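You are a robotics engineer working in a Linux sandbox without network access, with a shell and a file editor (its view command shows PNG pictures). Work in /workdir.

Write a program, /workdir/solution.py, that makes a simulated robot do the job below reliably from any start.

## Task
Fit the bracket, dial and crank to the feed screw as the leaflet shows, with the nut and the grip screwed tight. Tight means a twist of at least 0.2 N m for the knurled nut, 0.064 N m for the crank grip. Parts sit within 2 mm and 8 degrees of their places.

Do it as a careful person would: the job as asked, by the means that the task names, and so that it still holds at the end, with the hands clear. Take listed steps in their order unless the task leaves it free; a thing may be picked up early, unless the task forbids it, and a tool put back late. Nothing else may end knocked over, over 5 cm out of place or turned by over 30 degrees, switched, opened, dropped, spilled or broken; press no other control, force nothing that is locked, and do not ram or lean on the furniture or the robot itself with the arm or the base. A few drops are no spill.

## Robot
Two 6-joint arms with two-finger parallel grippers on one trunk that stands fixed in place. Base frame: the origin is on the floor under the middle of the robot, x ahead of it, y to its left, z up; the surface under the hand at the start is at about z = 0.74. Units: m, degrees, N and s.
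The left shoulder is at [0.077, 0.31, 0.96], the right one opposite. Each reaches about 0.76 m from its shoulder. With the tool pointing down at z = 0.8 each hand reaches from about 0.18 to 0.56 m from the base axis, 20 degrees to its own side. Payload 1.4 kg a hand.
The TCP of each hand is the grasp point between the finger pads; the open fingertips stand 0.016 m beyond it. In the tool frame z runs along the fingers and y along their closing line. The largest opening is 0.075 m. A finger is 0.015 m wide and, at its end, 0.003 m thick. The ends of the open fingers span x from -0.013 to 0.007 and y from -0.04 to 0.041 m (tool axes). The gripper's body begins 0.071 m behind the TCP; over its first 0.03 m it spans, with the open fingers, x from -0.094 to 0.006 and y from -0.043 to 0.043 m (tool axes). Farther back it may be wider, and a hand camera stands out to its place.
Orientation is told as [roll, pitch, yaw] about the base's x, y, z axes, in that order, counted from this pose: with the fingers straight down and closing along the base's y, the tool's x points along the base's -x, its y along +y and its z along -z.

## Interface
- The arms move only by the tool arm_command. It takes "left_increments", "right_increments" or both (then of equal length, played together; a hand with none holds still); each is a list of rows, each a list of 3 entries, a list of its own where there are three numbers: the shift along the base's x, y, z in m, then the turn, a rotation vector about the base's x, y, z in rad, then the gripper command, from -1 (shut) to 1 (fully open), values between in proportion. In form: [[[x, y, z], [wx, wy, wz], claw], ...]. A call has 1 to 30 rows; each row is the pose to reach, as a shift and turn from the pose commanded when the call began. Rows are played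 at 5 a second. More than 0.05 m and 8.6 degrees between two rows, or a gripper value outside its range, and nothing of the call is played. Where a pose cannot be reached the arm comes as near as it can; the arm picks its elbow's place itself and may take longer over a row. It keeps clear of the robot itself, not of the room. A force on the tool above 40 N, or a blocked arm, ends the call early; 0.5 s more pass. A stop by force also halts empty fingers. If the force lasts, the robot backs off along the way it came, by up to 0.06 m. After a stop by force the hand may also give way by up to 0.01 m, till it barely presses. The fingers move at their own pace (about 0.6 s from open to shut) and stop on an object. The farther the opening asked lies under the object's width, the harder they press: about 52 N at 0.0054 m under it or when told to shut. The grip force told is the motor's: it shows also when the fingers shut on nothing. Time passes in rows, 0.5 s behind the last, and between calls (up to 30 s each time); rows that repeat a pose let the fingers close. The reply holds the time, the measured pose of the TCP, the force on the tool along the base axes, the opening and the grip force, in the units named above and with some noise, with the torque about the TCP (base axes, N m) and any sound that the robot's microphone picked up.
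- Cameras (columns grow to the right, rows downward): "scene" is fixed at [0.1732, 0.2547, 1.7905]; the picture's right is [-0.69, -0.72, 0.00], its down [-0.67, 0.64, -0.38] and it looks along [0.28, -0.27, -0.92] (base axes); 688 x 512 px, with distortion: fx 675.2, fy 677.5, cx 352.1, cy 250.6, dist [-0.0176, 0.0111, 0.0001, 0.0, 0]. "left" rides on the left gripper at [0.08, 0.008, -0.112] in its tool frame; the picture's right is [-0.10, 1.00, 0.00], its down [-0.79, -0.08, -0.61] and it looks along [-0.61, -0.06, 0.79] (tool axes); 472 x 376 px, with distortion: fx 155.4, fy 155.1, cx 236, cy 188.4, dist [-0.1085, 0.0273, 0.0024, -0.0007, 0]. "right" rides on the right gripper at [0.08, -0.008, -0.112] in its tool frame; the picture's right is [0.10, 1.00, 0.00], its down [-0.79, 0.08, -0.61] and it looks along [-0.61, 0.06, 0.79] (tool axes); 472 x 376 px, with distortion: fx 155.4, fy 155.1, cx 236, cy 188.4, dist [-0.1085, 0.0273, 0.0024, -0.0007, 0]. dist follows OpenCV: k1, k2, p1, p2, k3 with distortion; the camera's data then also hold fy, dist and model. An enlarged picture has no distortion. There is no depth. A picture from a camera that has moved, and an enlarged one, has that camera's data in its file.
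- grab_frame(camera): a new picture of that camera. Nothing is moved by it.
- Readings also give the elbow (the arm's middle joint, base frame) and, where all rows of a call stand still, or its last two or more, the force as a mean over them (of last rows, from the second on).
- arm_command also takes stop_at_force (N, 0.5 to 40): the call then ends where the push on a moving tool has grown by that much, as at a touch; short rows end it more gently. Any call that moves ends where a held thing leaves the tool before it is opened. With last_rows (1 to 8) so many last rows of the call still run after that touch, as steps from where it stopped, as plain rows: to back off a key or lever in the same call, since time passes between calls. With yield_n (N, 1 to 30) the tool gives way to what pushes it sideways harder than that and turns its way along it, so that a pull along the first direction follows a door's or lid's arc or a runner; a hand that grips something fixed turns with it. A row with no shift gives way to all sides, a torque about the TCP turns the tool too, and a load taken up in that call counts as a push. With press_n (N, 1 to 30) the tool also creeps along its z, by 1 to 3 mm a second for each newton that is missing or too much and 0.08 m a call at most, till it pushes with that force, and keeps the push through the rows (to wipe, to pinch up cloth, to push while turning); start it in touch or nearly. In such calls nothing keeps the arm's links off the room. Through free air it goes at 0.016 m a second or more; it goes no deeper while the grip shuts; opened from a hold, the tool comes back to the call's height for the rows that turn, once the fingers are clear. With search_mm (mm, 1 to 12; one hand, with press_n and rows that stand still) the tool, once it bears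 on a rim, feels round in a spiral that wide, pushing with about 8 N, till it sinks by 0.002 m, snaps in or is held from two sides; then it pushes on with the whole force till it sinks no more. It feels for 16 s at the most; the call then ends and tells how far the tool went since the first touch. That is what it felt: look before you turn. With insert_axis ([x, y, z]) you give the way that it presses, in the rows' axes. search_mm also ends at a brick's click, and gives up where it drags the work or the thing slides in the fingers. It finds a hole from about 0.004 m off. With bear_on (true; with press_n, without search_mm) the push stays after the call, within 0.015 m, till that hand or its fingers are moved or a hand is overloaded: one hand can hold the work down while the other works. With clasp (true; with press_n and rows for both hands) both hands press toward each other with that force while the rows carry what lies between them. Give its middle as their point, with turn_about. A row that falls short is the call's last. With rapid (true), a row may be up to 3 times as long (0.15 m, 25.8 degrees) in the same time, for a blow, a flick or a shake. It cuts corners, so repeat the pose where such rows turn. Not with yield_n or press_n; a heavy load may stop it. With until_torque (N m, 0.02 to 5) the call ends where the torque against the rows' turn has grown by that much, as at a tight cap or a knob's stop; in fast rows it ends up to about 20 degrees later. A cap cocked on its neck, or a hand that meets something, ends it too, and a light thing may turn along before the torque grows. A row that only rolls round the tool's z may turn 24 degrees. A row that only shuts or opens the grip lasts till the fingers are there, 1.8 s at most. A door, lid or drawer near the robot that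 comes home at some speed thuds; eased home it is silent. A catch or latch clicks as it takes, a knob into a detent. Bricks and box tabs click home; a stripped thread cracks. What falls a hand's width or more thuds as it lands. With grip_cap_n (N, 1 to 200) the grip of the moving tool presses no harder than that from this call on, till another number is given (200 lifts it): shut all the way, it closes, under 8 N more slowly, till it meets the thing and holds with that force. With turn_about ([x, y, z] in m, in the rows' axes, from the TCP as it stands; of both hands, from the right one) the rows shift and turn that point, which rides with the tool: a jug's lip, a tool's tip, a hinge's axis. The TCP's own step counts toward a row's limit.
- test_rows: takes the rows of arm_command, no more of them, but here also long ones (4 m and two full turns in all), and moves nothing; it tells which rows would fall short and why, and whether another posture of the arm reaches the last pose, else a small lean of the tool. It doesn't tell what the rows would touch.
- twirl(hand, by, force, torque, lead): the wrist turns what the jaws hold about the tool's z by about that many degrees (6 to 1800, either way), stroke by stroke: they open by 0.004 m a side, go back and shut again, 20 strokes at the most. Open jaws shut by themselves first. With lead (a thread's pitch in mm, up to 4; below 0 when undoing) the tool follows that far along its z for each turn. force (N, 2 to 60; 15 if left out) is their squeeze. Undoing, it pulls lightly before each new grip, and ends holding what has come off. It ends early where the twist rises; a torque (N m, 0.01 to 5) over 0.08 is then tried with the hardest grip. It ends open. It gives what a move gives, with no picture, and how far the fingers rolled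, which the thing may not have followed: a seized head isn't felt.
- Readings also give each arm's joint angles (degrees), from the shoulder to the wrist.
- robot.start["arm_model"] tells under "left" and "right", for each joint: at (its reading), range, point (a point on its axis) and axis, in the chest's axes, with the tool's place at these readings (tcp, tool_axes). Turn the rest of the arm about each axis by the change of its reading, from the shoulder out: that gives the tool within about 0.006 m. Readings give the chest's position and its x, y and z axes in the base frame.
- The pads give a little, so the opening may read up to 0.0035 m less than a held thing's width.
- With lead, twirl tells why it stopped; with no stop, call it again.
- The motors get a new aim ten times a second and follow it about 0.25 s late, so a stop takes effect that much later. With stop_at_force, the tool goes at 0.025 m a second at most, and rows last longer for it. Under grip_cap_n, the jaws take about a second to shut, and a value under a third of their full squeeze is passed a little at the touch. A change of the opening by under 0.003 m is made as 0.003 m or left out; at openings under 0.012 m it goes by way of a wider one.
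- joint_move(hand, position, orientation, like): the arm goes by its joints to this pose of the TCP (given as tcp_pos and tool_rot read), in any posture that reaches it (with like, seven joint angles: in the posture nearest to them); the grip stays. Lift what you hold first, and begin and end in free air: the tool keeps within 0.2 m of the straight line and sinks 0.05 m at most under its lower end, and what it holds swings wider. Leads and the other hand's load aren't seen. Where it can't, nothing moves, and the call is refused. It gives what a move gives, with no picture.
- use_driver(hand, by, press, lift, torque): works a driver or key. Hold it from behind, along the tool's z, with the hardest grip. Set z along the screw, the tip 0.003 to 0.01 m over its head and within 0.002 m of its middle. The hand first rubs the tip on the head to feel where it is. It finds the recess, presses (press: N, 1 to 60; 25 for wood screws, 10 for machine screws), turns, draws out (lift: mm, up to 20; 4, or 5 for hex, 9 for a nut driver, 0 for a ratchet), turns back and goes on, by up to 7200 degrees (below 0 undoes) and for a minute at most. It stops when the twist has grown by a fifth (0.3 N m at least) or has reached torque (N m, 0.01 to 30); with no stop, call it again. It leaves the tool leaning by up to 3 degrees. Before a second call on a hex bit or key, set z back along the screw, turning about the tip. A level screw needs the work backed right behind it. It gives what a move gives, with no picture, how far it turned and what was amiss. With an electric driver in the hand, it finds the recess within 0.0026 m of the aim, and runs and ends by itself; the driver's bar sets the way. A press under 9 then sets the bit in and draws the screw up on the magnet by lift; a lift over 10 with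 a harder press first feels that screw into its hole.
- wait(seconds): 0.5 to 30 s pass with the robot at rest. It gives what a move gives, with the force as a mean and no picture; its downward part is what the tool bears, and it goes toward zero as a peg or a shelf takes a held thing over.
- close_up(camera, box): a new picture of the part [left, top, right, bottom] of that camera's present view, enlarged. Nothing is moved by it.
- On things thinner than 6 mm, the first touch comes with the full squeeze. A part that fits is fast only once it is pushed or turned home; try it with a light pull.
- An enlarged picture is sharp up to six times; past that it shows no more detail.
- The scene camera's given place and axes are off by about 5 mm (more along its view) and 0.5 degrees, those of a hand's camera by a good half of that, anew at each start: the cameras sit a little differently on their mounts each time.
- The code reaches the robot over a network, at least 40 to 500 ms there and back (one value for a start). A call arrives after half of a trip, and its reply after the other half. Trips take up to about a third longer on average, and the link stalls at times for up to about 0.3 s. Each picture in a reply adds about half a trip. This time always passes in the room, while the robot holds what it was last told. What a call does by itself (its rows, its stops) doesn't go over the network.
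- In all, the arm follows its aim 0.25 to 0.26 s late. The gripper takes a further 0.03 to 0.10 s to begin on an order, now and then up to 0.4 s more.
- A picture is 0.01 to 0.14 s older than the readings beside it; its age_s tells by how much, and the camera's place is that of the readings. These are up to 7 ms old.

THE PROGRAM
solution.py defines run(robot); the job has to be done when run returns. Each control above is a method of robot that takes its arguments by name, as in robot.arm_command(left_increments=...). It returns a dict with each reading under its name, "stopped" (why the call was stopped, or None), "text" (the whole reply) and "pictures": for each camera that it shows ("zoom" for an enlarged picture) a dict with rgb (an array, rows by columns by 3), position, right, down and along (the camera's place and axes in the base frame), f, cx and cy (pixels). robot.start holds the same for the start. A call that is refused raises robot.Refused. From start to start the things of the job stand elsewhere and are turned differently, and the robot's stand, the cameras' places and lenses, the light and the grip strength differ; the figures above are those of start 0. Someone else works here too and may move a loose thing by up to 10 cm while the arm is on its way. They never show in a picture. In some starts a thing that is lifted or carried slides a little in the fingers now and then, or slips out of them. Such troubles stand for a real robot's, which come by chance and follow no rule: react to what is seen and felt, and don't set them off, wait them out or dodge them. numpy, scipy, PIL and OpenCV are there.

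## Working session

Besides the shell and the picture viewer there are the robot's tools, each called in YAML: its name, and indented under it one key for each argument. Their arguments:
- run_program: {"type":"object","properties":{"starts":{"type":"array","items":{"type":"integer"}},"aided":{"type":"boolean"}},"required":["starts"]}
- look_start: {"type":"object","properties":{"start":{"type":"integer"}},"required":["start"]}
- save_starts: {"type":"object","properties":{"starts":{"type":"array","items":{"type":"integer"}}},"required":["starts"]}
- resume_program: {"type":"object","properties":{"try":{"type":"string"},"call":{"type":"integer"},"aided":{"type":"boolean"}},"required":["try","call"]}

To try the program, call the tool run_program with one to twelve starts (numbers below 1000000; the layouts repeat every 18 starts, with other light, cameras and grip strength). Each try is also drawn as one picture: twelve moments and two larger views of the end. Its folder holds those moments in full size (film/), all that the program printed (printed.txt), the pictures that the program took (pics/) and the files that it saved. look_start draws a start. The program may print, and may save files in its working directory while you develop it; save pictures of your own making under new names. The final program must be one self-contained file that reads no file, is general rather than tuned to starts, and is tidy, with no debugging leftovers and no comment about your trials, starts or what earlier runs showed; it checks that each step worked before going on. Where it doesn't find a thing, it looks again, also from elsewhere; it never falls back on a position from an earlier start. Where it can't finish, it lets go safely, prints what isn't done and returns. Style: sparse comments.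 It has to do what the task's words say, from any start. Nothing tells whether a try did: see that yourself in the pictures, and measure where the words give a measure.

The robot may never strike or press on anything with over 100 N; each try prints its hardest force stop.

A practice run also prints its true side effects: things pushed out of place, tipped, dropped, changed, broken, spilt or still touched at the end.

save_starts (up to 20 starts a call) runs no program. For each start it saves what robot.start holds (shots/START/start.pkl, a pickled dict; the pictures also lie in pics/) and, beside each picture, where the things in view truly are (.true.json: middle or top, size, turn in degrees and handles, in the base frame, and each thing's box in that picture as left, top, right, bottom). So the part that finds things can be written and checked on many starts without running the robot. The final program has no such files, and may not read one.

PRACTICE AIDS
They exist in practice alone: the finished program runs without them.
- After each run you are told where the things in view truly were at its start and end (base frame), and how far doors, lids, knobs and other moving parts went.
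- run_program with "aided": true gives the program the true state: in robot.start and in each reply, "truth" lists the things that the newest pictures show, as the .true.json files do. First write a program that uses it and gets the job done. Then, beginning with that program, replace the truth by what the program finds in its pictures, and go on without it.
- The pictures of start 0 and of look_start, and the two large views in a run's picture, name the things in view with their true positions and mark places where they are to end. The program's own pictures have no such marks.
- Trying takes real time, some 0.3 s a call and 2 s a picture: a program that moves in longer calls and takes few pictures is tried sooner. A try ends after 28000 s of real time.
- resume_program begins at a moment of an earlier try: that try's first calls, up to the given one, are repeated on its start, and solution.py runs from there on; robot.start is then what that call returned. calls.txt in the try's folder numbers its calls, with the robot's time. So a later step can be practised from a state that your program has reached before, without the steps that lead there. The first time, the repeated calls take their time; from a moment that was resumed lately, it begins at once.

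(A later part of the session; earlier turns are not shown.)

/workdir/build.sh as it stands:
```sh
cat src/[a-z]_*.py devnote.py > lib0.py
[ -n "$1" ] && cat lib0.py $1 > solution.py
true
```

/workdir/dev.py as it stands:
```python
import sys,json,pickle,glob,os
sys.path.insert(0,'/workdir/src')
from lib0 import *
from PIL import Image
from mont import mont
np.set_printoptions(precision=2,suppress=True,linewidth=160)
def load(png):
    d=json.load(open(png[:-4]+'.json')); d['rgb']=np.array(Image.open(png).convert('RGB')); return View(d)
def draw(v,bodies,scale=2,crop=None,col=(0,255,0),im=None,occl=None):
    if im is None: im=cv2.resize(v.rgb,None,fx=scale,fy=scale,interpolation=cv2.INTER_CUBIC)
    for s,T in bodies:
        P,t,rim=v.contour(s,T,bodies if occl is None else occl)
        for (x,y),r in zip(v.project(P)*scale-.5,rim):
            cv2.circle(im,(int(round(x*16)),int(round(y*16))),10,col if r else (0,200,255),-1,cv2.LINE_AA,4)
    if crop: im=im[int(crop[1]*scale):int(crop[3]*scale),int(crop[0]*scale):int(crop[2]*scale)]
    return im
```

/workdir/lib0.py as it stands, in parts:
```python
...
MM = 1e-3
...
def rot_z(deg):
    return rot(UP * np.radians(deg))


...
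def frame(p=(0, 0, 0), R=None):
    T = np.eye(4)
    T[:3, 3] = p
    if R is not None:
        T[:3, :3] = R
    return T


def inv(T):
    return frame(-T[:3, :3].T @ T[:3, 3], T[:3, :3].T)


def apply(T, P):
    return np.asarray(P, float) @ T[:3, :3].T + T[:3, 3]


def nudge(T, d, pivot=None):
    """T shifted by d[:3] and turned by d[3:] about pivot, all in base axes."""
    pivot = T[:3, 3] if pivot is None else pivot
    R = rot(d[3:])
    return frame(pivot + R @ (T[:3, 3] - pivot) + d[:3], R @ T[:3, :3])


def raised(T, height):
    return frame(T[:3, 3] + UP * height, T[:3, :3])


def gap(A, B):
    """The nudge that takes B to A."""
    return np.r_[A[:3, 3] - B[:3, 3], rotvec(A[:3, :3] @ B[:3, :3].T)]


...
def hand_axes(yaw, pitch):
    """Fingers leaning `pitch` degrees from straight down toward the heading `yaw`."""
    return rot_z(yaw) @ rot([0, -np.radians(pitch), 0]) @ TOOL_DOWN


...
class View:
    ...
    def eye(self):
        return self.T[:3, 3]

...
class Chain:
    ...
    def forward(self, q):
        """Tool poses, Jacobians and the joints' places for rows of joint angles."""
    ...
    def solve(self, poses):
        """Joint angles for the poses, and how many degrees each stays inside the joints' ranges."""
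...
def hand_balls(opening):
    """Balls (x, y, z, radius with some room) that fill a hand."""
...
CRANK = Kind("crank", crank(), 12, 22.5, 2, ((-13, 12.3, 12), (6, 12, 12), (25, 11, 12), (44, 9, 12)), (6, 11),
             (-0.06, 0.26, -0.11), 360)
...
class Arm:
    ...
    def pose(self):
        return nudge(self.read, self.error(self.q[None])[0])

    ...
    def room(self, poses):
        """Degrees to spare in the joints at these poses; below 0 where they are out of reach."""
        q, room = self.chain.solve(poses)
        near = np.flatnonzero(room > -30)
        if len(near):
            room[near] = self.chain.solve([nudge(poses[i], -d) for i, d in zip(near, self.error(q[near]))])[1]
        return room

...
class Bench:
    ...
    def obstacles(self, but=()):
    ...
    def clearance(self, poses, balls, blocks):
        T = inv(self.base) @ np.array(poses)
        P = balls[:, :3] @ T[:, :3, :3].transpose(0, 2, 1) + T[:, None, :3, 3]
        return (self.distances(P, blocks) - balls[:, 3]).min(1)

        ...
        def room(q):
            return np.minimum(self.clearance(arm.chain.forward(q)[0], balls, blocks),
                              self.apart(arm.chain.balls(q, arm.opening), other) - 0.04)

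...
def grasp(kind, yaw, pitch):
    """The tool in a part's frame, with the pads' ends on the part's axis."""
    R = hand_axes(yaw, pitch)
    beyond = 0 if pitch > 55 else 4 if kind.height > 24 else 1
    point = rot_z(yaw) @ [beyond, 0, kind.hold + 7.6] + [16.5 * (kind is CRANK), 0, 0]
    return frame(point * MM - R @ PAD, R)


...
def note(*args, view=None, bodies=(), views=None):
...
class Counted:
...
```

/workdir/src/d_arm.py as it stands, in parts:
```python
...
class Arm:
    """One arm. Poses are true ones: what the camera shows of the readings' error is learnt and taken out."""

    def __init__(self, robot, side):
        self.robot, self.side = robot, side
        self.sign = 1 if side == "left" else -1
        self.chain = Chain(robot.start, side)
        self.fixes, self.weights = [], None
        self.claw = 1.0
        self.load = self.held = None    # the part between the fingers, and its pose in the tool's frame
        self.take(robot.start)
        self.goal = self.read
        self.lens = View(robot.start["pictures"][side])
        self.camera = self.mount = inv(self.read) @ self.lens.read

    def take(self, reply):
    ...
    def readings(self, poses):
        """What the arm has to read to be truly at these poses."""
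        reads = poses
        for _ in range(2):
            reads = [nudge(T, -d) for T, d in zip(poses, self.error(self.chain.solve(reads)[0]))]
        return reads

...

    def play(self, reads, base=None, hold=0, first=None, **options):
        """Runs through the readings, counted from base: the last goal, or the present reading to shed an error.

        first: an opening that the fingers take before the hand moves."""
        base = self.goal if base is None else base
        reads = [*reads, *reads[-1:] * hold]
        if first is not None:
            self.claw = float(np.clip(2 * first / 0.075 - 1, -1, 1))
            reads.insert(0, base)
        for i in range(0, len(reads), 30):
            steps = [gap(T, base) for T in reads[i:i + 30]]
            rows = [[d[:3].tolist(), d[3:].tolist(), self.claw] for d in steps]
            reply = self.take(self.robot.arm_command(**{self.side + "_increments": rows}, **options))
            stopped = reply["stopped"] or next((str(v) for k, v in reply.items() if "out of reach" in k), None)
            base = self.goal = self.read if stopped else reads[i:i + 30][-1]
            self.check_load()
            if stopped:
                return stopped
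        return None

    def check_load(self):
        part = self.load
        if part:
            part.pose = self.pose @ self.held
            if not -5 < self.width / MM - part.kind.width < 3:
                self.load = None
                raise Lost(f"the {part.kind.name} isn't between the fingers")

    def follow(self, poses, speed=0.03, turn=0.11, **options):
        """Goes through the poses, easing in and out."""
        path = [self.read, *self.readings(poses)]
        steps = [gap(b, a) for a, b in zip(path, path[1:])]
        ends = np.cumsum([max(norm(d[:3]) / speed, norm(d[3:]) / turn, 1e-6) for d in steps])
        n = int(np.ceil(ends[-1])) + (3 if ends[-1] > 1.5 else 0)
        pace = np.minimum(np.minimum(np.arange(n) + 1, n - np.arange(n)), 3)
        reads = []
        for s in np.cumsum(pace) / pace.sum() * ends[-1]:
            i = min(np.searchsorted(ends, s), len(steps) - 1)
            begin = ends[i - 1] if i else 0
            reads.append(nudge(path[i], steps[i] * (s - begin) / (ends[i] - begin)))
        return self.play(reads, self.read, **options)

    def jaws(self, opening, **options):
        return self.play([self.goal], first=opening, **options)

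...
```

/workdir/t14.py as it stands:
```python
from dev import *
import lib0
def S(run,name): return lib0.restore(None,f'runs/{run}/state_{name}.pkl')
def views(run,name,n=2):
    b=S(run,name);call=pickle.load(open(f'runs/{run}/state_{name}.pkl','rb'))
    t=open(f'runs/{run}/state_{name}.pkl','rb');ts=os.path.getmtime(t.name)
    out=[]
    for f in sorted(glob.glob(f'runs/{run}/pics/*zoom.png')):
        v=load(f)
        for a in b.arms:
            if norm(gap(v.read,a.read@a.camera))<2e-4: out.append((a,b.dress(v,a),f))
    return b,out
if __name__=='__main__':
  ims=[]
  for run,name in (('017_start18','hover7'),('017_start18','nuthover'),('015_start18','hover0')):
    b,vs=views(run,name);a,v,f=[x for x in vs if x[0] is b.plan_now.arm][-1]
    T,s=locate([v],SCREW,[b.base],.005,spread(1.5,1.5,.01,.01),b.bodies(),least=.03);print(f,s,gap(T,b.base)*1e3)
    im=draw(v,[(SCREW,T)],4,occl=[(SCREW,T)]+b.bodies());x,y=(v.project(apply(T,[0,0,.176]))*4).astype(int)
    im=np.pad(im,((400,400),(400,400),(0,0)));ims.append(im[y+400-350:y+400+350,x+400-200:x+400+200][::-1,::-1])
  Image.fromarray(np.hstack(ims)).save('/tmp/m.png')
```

View /tmp/m.png

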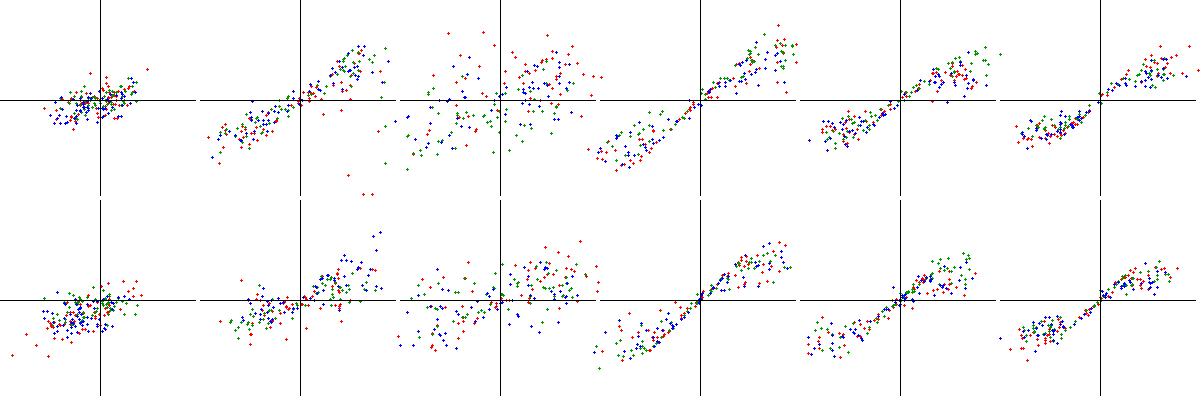

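```bash
cd /workdir && cat > t21.py <<'E'
exec(open('t20.py').read().split('def pred')[0])
def m_tanh(p,e,dc): D,g=p[:6],p[6:12];return D*np.tanh(g*(e+dc)/D)
def m_dahl(p,e,dc): D,g=p[:6],p[6:12];s=np.sign(dc);return s*D+(e-s*D)*np.exp(-np.abs(dc)*g/(2*D))
def m_dahl2(p,e,dc): return m_dahl(p,e,dc)*p[12:18]
def m_inc(p,e,dc): D,g=p[:6],p[6:12];return e+D*(np.tanh(g*(e+dc)/D)-np.tanh(g*e/D))-p[12:18]*e*np.tanh(np.abs(dc)/D)
def m_mix(p,e,dc): D,g=p[:6],p[6:12];return D*np.tanh((g*dc+p[12:18]*e)/D)
for m in (m_tanh,m_dahl,m_dahl2,m_inc,m_mix):
    def res(p): return np.concatenate([m(p,(qc-qm)[:-1],np.diff(qc,axis=0))-(qc-qm)[1:] for *_,qc,qm,J in sets])
    p0=np.r_[.1,.3,.3,.8,.6,.6,[.7]*6,[.9]*6]
    f=least_squares(lambda p:np.r_[res(p).ravel(),(p-p0)*.1],p0);r=res(f.x)
    J=np.concatenate([s[-1][1:] for s in sets])
    print(m.__name__,f.x,'\n  res',r.std(0),'mm',np.einsum('nij,nj->ni',J[:,:3],np.radians(r)).std(0)*1e3)
E0=np.concatenate([(qc-qm)[:-1] for *_,qc,qm,J in sets]);DC=np.concatenate([np.diff(qc,axis=0) for *_,qc,qm,J in sets])
A=np.c_[E0,DC];w=np.linalg.lstsq(A,r,rcond=None)[0];print(w.T);r2=r-A@w;print(r2.std(0),np.einsum('nij,nj->ni',J[:,:3],np.radians(r2)).std(0)*1e3);print(np.corrcoef(r2.T))
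E
python t21.py
```

```text
m_tanh [1.08 0.5  1.39 0.89 0.67 0.65 0.4  0.54 0.27 0.89 0.79 0.9  0.9  0.9  0.9  0.9  0.9  0.9 ] 
  res [0.1  0.11 0.19 0.18 0.16 0.13] mm [0.71 0.69 0.87]
m_dahl [0.11 0.27 0.12 0.83 0.61 0.61 0.42 1.33 0.62 1.96 1.67 1.79 0.9  0.9  0.9  0.9  0.9  0.9 ] 
  res [0.1  0.11 0.19 0.2  0.17 0.14] mm [0.74 0.61 0.88]
m_dahl2 [0.64 0.68 1.29 1.49 0.96 0.93 0.49 1.56 0.81 2.14 1.86 1.97 0.75 0.7  0.48 0.79 0.8  0.82] 
  res [0.1  0.11 0.19 0.19 0.17 0.13] mm [0.71 0.59 0.83]
m_inc [0.07 0.32 0.09 1.26 0.77 0.75 0.2  0.53 0.25 0.81 0.69 0.76 0.29 0.57 0.5  0.88 0.63 0.58] 
  res [0.1  0.11 0.19 0.2  0.17 0.14] mm [0.73 0.59 0.87]
m_mix [0.56 0.5  1.46 0.89 0.67 0.65 0.18 0.49 0.18 0.93 0.79 0.91 0.74 0.62 0.44 0.87 0.79 0.89] 
  res [0.1  0.11 0.19 0.18 0.16 0.13] mm [0.7  0.59 0.85]
[[-0.02 -0.02 -0.02  0.    0.03 -0.02  0.01  0.   -0.   -0.01 -0.01  0.02]
 [ 0.02 -0.   -0.    0.   -0.03  0.    0.01  0.   -0.01 -0.02  0.02 -0.02]
 [-0.1   0.04  0.02 -0.01  0.03 -0.    0.01  0.05 -0.01  0.08 -0.02  0.02]
 [ 0.04 -0.    0.06  0.01 -0.02  0.01 -0.04 -0.03 -0.01 -0.    0.01 -0.03]
 [-0.32 -0.06 -0.01  0.    0.03 -0.02 -0.05  0.02 -0.   -0.    0.    0.01]
 [-0.26 -0.01  0.03  0.01  0.02 -0.    0.04 -0.01 -0.04 -0.   -0.02  0.01]]
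[0.1  0.11 0.18 0.18 0.16 0.13] [0.66 0.57 0.83]
[[ 1.   -0.07 -0.03  0.03  0.64  0.31]
 [-0.07  1.   -0.55  0.23 -0.08 -0.07]
 [-0.03 -0.55  1.   -0.62 -0.02  0.06]
 [ 0.03  0.23 -0.62  1.    0.06 -0.1 ]
 [ 0.64 -0.08 -0.02  0.06  1.    0.22]
 [ 0.31 -0.07  0.06 -0.1   0.22  1.  ]]
```

```bash
cd /workdir && python - <<'E'
s=open('src/d_arm.py').read()
a=s.index('    def play('); b=s.index('    def check_load(')
s=s[:a]+'''    def play(self, reads, hold=0, first=None, **options):
        """Commands these readings in turn. first: an opening that the fingers take before the hand moves."""
        reads = [*reads, *reads[-1:] * hold]
        if first is not None:
            self.claw = float(np.clip(2 * first / 0.075 - 1, -1, 1))
            reads.insert(0, self.command)
        for i in range(0, len(reads), 30):
            steps = [gap(T, self.command) for T in reads[i:i + 30]]
            rows = [[d[:3].tolist(), d[3:].tolist(), self.claw] for d in steps]
            reply = self.take(self.robot.arm_command(**{self.side + "_increments": rows}, **options))
            stopped = reply["stopped"] or next((str(v) for k, v in reply.items() if "out of reach" in k), None)
            self.command = self.read if stopped else reads[i:i + 30][-1]
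            self.check_load()
            if stopped:
                return stopped
        return None

    def steer(self, want):
        """One short move to a reading. The big joints make up for the lag that friction will leave in all."""
        sent, now, ideal = self.chain.solve([self.command, self.read, want])[0]
        J = self.chain.forward(now[None])[1][0]
        J = J[:3] + np.cross(J[3:].T, self.read[:3, :3] @ (self.held[:3, 3] if self.load else np.zeros(3))).T

        def lag(q):
            return self.SLACK * np.tanh((self.TAKE_UP * (q - sent) + self.LINGER * (sent - now)) / self.SLACK)

        q = ideal.copy()
        for _ in range(5):
            q[:3] += np.linalg.solve(J[:, :3].T @ J[:, :3] + 1e-5 * np.eye(3), J[:, :3].T @ J @ (ideal - q + lag(q)))
        return self.play(list(self.chain.forward(q[None])[0]), hold=1)

'''+s[b:]
s=s.replace('''    def __init__(self, robot, side):
        self.robot, self.side''','''    # Each joint's greatest lag, and the shares of a new step and of the old lag that go into the next.
    SLACK = np.radians([0.56, 0.5, 1.46, 0.89, 0.67, 0.65])
    TAKE_UP = np.array([0.18, 0.49, 0.18, 0.93, 0.79, 0.91])
    LINGER = np.array([0.74, 0.62, 0.44, 0.87, 0.79, 0.89])

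    def __init__(self, robot, side):
        self.robot, self.side''')
s=s.replace('self.goal = self.read\n        self.lens','self.command = self.read\n        self.lens')
s=s.replace('path = [self.read, *self.readings(poses)]','path = [self.command, *self.readings(poses)]').replace('return self.play(reads, self.read, **options)','return self.play(reads, **options)')
s=s.replace('return self.play([self.goal], first','return self.play([self.command], first')
open('src/d_arm.py','w').write(s)
E
cat > e21.py <<'E'
def run(robot):
    rb=Counted(robot);rng=np.random.default_rng(0);E={}
    for side,places in (('left',[(.57,.02,.98,-10),(.48,.0,.98,-40),(.4,.2,.83,10)]),('right',[(.53,-.1,.96,90),(.58,-.05,.98,30),(.4,-.25,.83,20)])):
        a=Arm(rb,side);home=a.read
        def trav(g): a.follow(list(a.chain.forward(np.linspace(*a.chain.solve([a.command,g])[0],12))[0]),hold=2)
        for x,y,z,h in places:
            g=frame([x,y,z+.03],hand_axes(h,48))
            for rep in range(3):
                trav(nudge(g,np.r_[rng.normal(size=2)*.02,.03,0,0,rng.normal()*.2]));trav(g)
                out=[gap(g,a.read)[:3]]
                w=nudge(g,np.r_[rng.normal(size=3)*.002,rng.normal(size=3)*.01])
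                for k in range(9):
                    if k==5: w=nudge(w,np.r_[rng.normal(size=2)*.0007,0,rng.normal(size=3)*.003])
                    if k not in(3,4,8): w=raised(w,-.005)
                    a.steer(w);out.append(gap(w,a.read)[:3])
                E.setdefault((side,x,h),[]).append(np.array(out)*1e3)
        trav(home)
    for k,v in E.items():
        v=np.array(v);note(k,'xy',np.sqrt((v[...,:2]**2).sum(2).mean(0)).round(1).tolist(),'z',np.sqrt((v[...,2]**2).mean(0)).round(1).tolist())
    pickle.dump(E,open('E.pkl','wb'))
E
sh build.sh e21.py
```

```text
(no output)
```

run_program:
  starts: [41,45]

```text
start 41: the program ran to its end; ended at 245 s after 200 calls; force stops 0; side effects: none; picture: runs/030_start41/film.png
truly, at the start (base frame, m): thrust race middle [0.465, 0.125, 0.766], turned -90.0 degrees; thrust race middle [0.465, 0.185, 0.766], turned -90.0 degrees; screw bracket middle [0.439, 0.032, 0.765], turned 53.0 degrees; dial hub middle [0.626, 0.231, 0.768], turned -4.0 degrees; graduated dial middle [0.472, 0.302, 0.764], turned 38.0 degrees; fibre washer middle [0.465, -0.095, 0.764], turned -90.0 degrees; crank arm middle [0.58, -0.149, 0.768], turned -90.0 degrees; black washer middle [0.465, -0.16, 0.764], turned -90.0 degrees; knurled nut middle [0.434, -0.309, 0.763], turned 101.0 degrees; crank grip middle [0.58, -0.255, 0.788], turned -90.0 degrees
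truly, at the end (base frame, m): thrust race middle [0.465, 0.125, 0.766], turned -90.0 degrees; thrust race middle [0.465, 0.185, 0.766], turned -90.0 degrees; screw bracket middle [0.439, 0.032, 0.765], turned 53.0 degrees; dial hub middle [0.626, 0.231, 0.768], turned -4.0 degrees; graduated dial middle [0.472, 0.302, 0.764], turned 38.0 degrees; fibre washer middle [0.465, -0.095, 0.764], turned -90.0 degrees; crank arm middle [0.58, -0.149, 0.768], turned -90.0 degrees; black washer middle [0.465, -0.16, 0.764], turned -90.0 degrees; knurled nut middle [0.434, -0.309, 0.763], turned 101.0 degrees; crank grip middle [0.58, -0.255, 0.788], turned -90.0 degrees

start 45: the program ran to its end; ended at 282 s after 200 calls; force stops 0; side effects: none; picture: runs/030_start45/film.png
truly, at the start (base frame, m): thrust race middle [0.415, 0.225, 0.766], turned -90.0 degrees; thrust race middle [0.415, 0.285, 0.766], turned -90.0 degrees; screw bracket middle [0.6, 0.297, 0.765], turned -76.0 degrees; dial hub middle [0.421, 0.446, 0.768], turned 171.0 degrees; graduated dial middle [0.538, 0.432, 0.764], turned -28.0 degrees; fibre washer middle [0.415, 0.005, 0.764], turned -90.0 degrees; crank arm middle [0.53, -0.049, 0.768], turned -90.0 degrees; black washer middle [0.415, -0.06, 0.764], turned -90.0 degrees; knurled nut middle [0.522, -0.208, 0.763], turned 63.0 degrees; crank grip middle [0.53, -0.155, 0.788], turned -90.0 degrees; feed screw middle [0.53, 0.115, 0.845], turned -90.0 degrees; feed screw board middle [0.495, 0.115, 0.758], turned -90.0 degrees
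truly, at the end (base frame, m): thrust race middle [0.415, 0.225, 0.766], turned -90.0 degrees; thrust race middle [0.415, 0.285, 0.766], turned -90.0 degrees; screw bracket middle [0.6, 0.297, 0.765], turned -76.0 degrees; dial hub middle [0.421, 0.446, 0.768], turned 171.0 degrees; graduated dial middle [0.538, 0.432, 0.764], turned -28.0 degrees; fibre washer middle [0.415, 0.005, 0.764], turned -90.0 degrees; crank arm middle [0.53, -0.049, 0.768], turned -90.0 degrees; black washer middle [0.415, -0.06, 0.764], turned -90.0 degrees; knurled nut middle [0.522, -0.208, 0.763], turned 63.0 degrees; crank grip middle [0.53, -0.155, 0.788], turned -90.0 degrees; feed screw middle [0.53, 0.115, 0.845], turned -90.0 degrees; feed screw board middle [0.495, 0.115, 0.758], turned -90.0 degrees
```

```bash
cd /workdir && cat runs/030*/notes.txt | sed 's/00\b//g' | cut -c1-170
```

```text
2s (left 0.570 -10) xy (2.3 1.9 0.8 1.3 0.7 0.6 1.3 0.9 0.6 0.7) z (3.0 0.7 0.9 3.0 1.7 1.5 2.6 1.7 2.2 2.2)
2s (left 0.480 -40) xy (1.8 0.7 0.9 0.4 0.8 0.6 0.9 0.7 0.7 0.6) z (3.6 2.1 0.3 1.1 1.1 0.6 2.2 0.7 1.4 1.1)
2s (left 0.4 10) xy (1.5 1.5 0.7 0.8 0.8 0.5 1.1 0.6 1.7 1.4) z (1.1 2.0 1.4 1.4 0.2 0.4 1.4 0.8 1.9 1.3)
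2s (right 0.530 90) xy (3.0 0.9 0.8 1.3 0.9 0.9 1.8 1.1 0.9 0.8) z (1.6 1.8 1.3 0.5 0.9 1.1 1.2 2.2 1.8 1.8)
2s (right 0.580 30) xy (2.0 1.6 0.5 0.6 0.4 0.2 1.1 0.9 0.7 0.6) z (2.9 0.1 2.1 1.4 1.2 1.5 2.1 0.9 1.7 1.3)
2s (right 0.4 20) xy (1.8 1.3 0.6 0.7 1.0 1.0 1.2 1.3 0.9 1.6) z (1.2 1.5 1.0 1.6 0.6 0.6 1.3 1.3 1.5 0.5)
1s (left 0.570 -10) xy (2.5 1.6 0.5 0.4 0.5 0.5 1.7 0.9 1.1 1.0) z (2.3 0.8 0.3 1.5 1.1 0.9 3.1 1.3 2.0 0.7)
1s (left 0.480 -40) xy (2.6 1.0 0.7 0.8 0.6 0.6 1.0 0.7 1.0 0.6) z (2.8 1.9 0.8 0.3 0.3 0.4 1.8 1.0 1.1 0.7)
1s (left 0.4 10) xy (2.1 1.1 0.8 1.4 0.6 0.4 1.4 1.1 1.2 1.4) z (0.5 1.7 1.4 1.7 0.6 1.3 1.6 1.4 1.9 1.4)
1s (right 0.530 90) xy (2.8 0.7 1.2 1.7 2.0 1.0 1.2 0.8 1.1 0.9) z (1.9 2.6 1.6 3.4 2.1 1.5 1.4 2.5 2.0 1.2)
1s (right 0.580 30) xy (1.9 0.8 0.9 0.9 0.3 0.9 1.1 1.1 1.3 0.6) z (3.9 2.2 2.4 1.1 1.3 1.6 1.6 2.0 2.8 1.9)
1s (right 0.4 20) xy (2.5 1.3 0.5 1.3 0.9 0.6 1.4 1.3 1.3 1.1) z (1.2 2.5 1.4 1.9 0.2 0.7 1.1 1.7 1.1 1.2)
```

```bash
cd /workdir && python - <<'E'
import pickle,numpy as np
np.set_printoptions(precision=1,suppress=True,linewidth=160)
E=[pickle.load(open(f'runs/030_start{s}/E.pkl','rb')) for s in (41,45)]
for k in E[0]:
    v=np.array(E[0][k]+E[1][k]);print(k)
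    for j in range(3): print('  ',v[...,j].mean(0),v[...,j].std(0))
E
python - <<'E'
exec(open('/workdir/t21.py').read().split('for m in')[0])
# integrator test: regress the residual on older lags
p=np.array([0.56,0.5,1.46,0.89,0.67,0.65,0.18,0.49,0.18,0.93,0.79,0.91,0.74,0.62,0.44,0.87,0.79,0.89])
R=[];X=[]
for *_,qc,qm,J in sets:
    e=qc-qm;dc=np.diff(qc,axis=0);r=m_mix(p,e[:-1],dc)-e[1:]
    c=lambda v,J:np.einsum('nij,nj->ni',J[:,:3],np.radians(v))*1e3
    rc=c(r,J[1:]);ec=c(e,J)
    R.append(rc[3:]);X.append(np.c_[ec[3:-1],ec[2:-2],ec[1:-3],rc[2:-1],c(dc,J[1:])[3:],np.arange(len(rc)-3)%2*2-1])
R=np.concatenate(R);X=np.concatenate(X);w=np.linalg.lstsq(X,R,rcond=None)[0];print(w.T,R.std(0),(R-X@w).std(0))
E
```

```text
('left', 0.57, -10)
   [ 2.1  0.4  0.2  0.7  0.1  0.1  1.2  0.1  0.5 -0.1] [0.5 1.1 0.5 0.5 0.4 0.3 0.4 0.7 0.7 0.5]
   [-0.5  0.5  0.1 -0.2  0.2 -0.3 -0.6  0.2  0.   0.2] [1.  1.2 0.3 0.4 0.4 0.3 0.6 0.5 0.3 0.6]
   [ 1.4  0.4  0.2  1.4  0.6  1.   2.9 -0.2  1.6  0.8] [2.3 0.6 0.6 2.  1.3 0.7 0.4 1.5 1.3 1.4]
('left', 0.48, -40)
   [ 1.6  0.5 -0.3 -0.  -0.2 -0.   0.2 -0.   0.4  0.1] [1.1 0.7 0.5 0.5 0.4 0.4 0.6 0.3 0.6 0.4]
   [-0.7  0.1  0.1  0.1  0.2  0.1 -0.2 -0.1  0.  -0. ] [0.9 0.3 0.6 0.4 0.4 0.5 0.7 0.6 0.5 0.5]
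   [ 2.4  1.3 -0.1  0.1 -0.5 -0.1  1.3  0.1  0.7  0.5] [2.1 1.5 0.6 0.8 0.6 0.5 1.5 0.8 1.1 0.7]
('left', 0.4, 10)
   [ 1.   0.8  0.1  0.7 -0.2  0.   0.2 -0.1  0.9 -0.5] [1.3 1.  0.6 0.6 0.4 0.4 1.  0.6 0.7 1.1]
   [-0.4  0.2 -0.3 -0.2 -0.2  0.  -0.5 -0.  -0.6  0.3] [0.8 0.3 0.3 0.6 0.5 0.3 0.7 0.6 0.8 0.6]
   [-0.5  1.6  1.2  1.5  0.3  0.1  1.4  0.7  1.8 -0.9] [0.7 1.  0.6 0.5 0.3 1.  0.5 0.9 0.5 1. ]
('right', 0.53, 90)
   [-0.5  0.2 -0.5 -0.4 -0.5  0.1 -1.1 -0.7 -0.1 -0.4] [2.5 0.6 0.6 1.3 1.4 0.7 0.6 0.4 0.8 0.6]
   [-0.1  0.2 -0.2 -0.  -0.  -0.2 -0.5 -0.3  0.  -0.3] [1.5 0.5 0.6 0.6 0.5 0.5 0.6 0.5 0.6 0.4]
   [-0.3  1.8  0.4  1.4  0.3  1.3 -0.6  2.4  1.5  1.2] [1.7 1.3 1.4 2.  1.6 0.4 1.1 0.4 1.2 1. ]
('right', 0.58, 30)
   [ 1.3  0.1  0.1  0.2  0.   0.2 -0.1 -0.1 -0.1 -0.2] [0.9 1.  0.5 0.6 0.2 0.3 0.6 0.7 0.4 0.5]
   [ 0.6 -0.1 -0.3 -0.4 -0.1 -0.3  0.4 -0.7 -0.4 -0.2] [0.9 0.8 0.5 0.2 0.2 0.5 0.8 0.4 0.9 0.3]
   [2.6 1.  1.5 0.7 0.9 1.3 1.3 0.9 1.6 1.5] [2.3 1.2 1.7 1.  0.8 0.8 1.3 1.2 1.7 0.4]
('right', 0.4, 20)
   [ 1.3  0.1 -0.   0.5 -0.1  0.1  0.4  0.2  0.2 -0.6] [1.3 0.7 0.3 0.8 0.8 0.5 1.  1.2 0.9 0.9]
   [-0.7  0.8 -0.2 -0.1 -0.1  0.2 -0.4  0.2 -0.2 -0.4] [1.1 0.7 0.5 0.3 0.5 0.6 0.6 0.4 0.7 0.7]
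   [ 1.   1.8  1.1  1.5 -0.   0.1  1.1  1.3  1.2 -0.5] [0.6 0.9 0.6 0.8 0.5 0.6 0.5 0.9 0.5 0.8]
[[ 0.04 -0.05  0.05 -0.08  0.02 -0.02  0.06 -0.   -0.01  0.11  0.01 -0.05  0.04  0.02 -0.01  0.03]
 [-0.01 -0.03 -0.    0.07  0.03 -0.05 -0.06 -0.02  0.05 -0.04 -0.25  0.01 -0.    0.04  0.01  0.02]
 [-0.01 -0.07  0.1   0.03 -0.04 -0.09 -0.02  0.08  0.01 -0.05 -0.02  0.14  0.05  0.01 -0.03  0.1 ]] [0.7  0.59 0.85] [0.68 0.56 0.83]
```

```bash
cd /workdir && sh build.sh && cat > t22.py <<'E'
from t14 import *
for run in ('027_start41','027_start46','027_start36'):
    b=S(run,'p6_0');p=b.parts[6];arm=b.arms[1];print(run,apply(inv(b.base),p.pose[:3,3])*1e3,apply(inv(b.base),b.parts[9].pose[:3,3])*1e3,b.base[:3,3])
    for x in (16.5,25,32):
      for pitch in (15,25,30,40,45,50,55):
        G=nudge(grasp(CRANK,180,pitch),np.r_[(x-16.5)*MM,0,0,0,0,0]);poses=[raised(p.pose@G,h) for h in (0,.02,.04,.06)]
        if x==16.5 or pitch>=40: print(x,pitch,arm.room(poses),b.clearance(poses,hand_balls(36),b.obstacles([p]))*1e3)
E
python t22.py
```

```text
027_start41 [   0.27 -149.42    7.  ] [   1.68 -271.14    4.02] [0.58 0.02 0.76]
16.5 15 [-27.06 -30.   -24.64 -50.97] [ 2.81 22.81 42.81 62.81]
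16.5 25 [-13.76 -71.59 -21.92 -25.65] [ 2.44 22.44 42.44 62.44]
16.5 30 [   0.2   -45.85 -118.43  -20.6 ] [ 2.31 22.31 42.31 62.31]
16.5 40 [  3.24   2.12   0.63 -13.39] [ 2.16 17.18 29.82 46.13]
16.5 45 [4.25 3.26 1.89 0.16] [ 2.15 16.17 23.5  37.14]
16.5 50 [4.87 4.04 2.83 1.24] [ 0.59 13.84 19.6  29.13]
16.5 55 [5.08 4.43 3.4  1.99] [-0.86 10.07 18.8  22.73]
25 40 [  3.3    2.17   0.68 -20.91] [ 2.16 22.16 35.79 50.76]
25 45 [4.1  3.11 1.74 0.02] [ 2.15 22.15 30.76 42.86]
25 50 [4.5  3.67 2.46 0.87] [ 2.16 21.52 27.8  35.98]
25 55 [4.47 3.82 2.79 1.39] [-0.86 16.06 27.3  30.58]
32 40 [  3.29   2.16   0.67 -33.64] [ 2.16 22.16 41.16 55.08]
32 45 [  3.92   2.93   1.56 -10.36] [ 2.14 22.14 36.98 48.  ]
32 50 [4.14 3.31 2.1  0.52] [ 2.16 20.98 34.62 41.92]
32 55 [3.91 3.26 2.24 0.84] [-0.86 14.05 31.32 37.19]
027_start46 [124.01 189.28  -8.07] [   1.18 -270.95    4.01] [ 0.58 -0.08  0.76]
16.5 15 [-307.28 -305.49 -304.37 -303.95] [-38. -38. -38. -38.]
16.5 25 [-298.19 -295.93 -294.36 -293.47] [-38. -38. -38. -38.]
16.5 30 [-294.28 -291.78 -289.97 -288.84] [-38. -38. -38. -38.]
16.5 40 [-287.86 -284.85 -282.52 -280.89] [-38. -38. -38. -38.]
16.5 45 [-285.4  -282.13 -279.53 -277.63] [-38. -38. -38. -38.]
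16.5 50 [-283.48 -279.97 -277.1  -274.91] [-38. -38. -38. -38.]
16.5 55 [-279.67 -278.43 -275.32 -272.83] [-38. -38. -38. -38.]
25 40 [-284.49 -281.53 -279.24 -277.66] [-38. -38. -38. -38.]
25 45 [-281.94 -278.71 -276.17 -274.31] [-38. -38. -38. -38.]
25 50 [-279.92 -276.44 -273.62 -271.48] [-38. -38. -38. -38.]
25 55 [-278.41 -274.77 -271.7  -269.27] [-38. -38. -38. -38.]
32 40 [-281.8  -278.87 -276.62 -275.08] [-38. -38. -38. -38.]
32 45 [-279.17 -275.98 -273.47 -271.66] [-38. -38. -38. -38.]
32 50 [-277.07 -273.62 -270.84 -268.75] [-38. -38. -38. -38.]
32 55 [-275.56 -271.84 -268.8  -266.42] [-38. -38. -38. -38.]
027_start36 [  -0.39 -149.57    6.99] [   1.15 -271.26    4.01] [ 0.48 -0.08  0.76]
16.5 15 [33.5  33.49 33.48 33.48] [ 2.81 22.81 42.81 62.81]
16.5 25 [29.17 29.16 29.15 29.15] [ 2.44 22.44 42.44 62.44]
16.5 30 [26.82 26.81 26.81 26.8 ] [ 2.31 22.31 42.31 62.31]
16.5 40 [21.49 21.49 21.48 21.48] [ 2.16 17.2  29.83 46.15]
16.5 45 [18.37 18.36 18.36 18.36] [ 2.15 16.19 23.53 37.16]
16.5 50 [14.79 14.78 14.78 14.78] [ 0.61 13.86 19.62 29.15]
16.5 55 [10.58 10.58 10.58 10.57] [-0.86 10.08 18.82 22.76]
25 40 [19.97 19.96 19.96 19.96] [ 2.16 22.16 35.81 50.78]
25 45 [16.74 16.73 16.73 16.73] [ 2.15 22.14 30.78 42.88]
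25 50 [13.04 13.03 13.03 13.03] [ 2.16 21.54 27.83 36.  ]
25 55 [8.7  8.7  8.69 8.69] [-0.86 16.08 27.32 30.61]
32 40 [18.72 18.71 18.71 18.71] [ 2.16 22.16 41.18 55.1 ]
32 45 [15.41 15.41 15.4  15.4 ] [ 2.15 22.14 37.01 48.02]
32 50 [11.61 11.61 11.61 11.61] [ 2.16 20.98 34.65 41.94]
32 55 [7.18 7.17 7.17 7.17] [-0.86 14.05 31.32 37.21]
```

```bash
cd /workdir && cat > t22.py <<'E'
from t14 import *
b=S('027_start46','p6_0');p=b.parts[6];arm=b.arms[1];p.pose=b.base@frame([0,-.149,.007],rot_z(-90))
for x in (16.5,25):
  for pitch in (15,20,25,30,35,40,45):
    G=nudge(grasp(CRANK,180,pitch),np.r_[(x-16.5)*MM,0,0,0,0,0]);poses=[raised(p.pose@G,h) for h in (0,.02,.04,.06)]
    print(x,pitch,arm.room(poses),b.clearance(poses,hand_balls(36),b.obstacles([p]))*1e3,np.degrees(arm.chain.solve(arm.readings(poses[:1]))[0]))
E
python t22.py; grep -h "spot" runs/027*/notes.txt | awk '{print}' | cut -d' ' -f3- | sort | awk '$(NF-2)>0.55' | head -70 | column -c 160
```

```text
16.5 15 [  8.32   6.8    4.91 -45.56] [ 2.81 22.81 42.81 62.81] [[  6.34  67.72  43.44  65.59  77.35 -82.13]]
16.5 20 [8.96 7.45 5.56 3.31] [ 2.61 22.61 42.61 62.61] [[  4.6   67.27  44.53  65.04  72.29 -83.81]]
16.5 25 [9.25 7.78 5.93 3.72] [ 2.45 22.45 42.45 62.45] [[  2.86  67.29  45.01  64.96  67.18 -85.57]]
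16.5 30 [9.17 7.77 5.99 3.84] [ 2.32 22.32 42.32 62.32] [[  1.15  67.77  44.87  65.37  62.07 -87.43]]
16.5 35 [  8.7    7.4    5.72 -47.17] [ 2.23 21.4  37.61 55.63] [[ -0.52  68.74  44.07  66.32  57.04 -89.43]]
16.5 40 [  7.81   6.63   5.08 -31.56] [ 2.17 16.97 29.66 46.02] [[ -2.13  70.25  42.5   67.91  52.08 -91.63]]
16.5 45 [6.46 5.44 4.05 2.24] [ 2.15 15.93 23.31 36.99] [[ -3.68  72.39  39.96  70.32  47.2  -94.11]]
25 15 [8.53 7.01 5.12 2.85] [ 2.81 22.81 42.81 62.81] [[  5.4   67.53  43.82  65.65  77.34 -83.1 ]]
25 20 [8.99 7.48 5.59 3.31] [ 2.61 22.61 42.61 62.61] [[  3.65  67.24  44.58  65.36  72.28 -84.82]]
25 25 [9.09 7.63 5.78 3.56] [ 2.45 22.45 42.45 62.45] [[  1.92  67.42  44.75  65.54  67.18 -86.61]]
25 30 [8.82 7.43 5.65 3.5 ] [ 2.32 22.32 42.32 62.32] [[  0.2   68.07  44.28  66.21  62.09 -88.52]]
25 35 [8.16 6.86 5.19 3.15] [ 2.23 22.23 42.23 59.23] [[ -1.46  69.22  43.13  67.45  57.07 -90.59]]
25 40 [7.07 5.9  4.36 2.46] [ 2.17 22.17 35.62 50.63] [[ -3.08  70.94  41.13  69.39  52.14 -92.87]]
25 45 [  5.52   4.52 -56.83 -39.64] [ 2.15 22.15 30.55 42.69] [[ -4.62  73.37  38.03  72.22  47.29 -95.43]]bash: column: command not found
```

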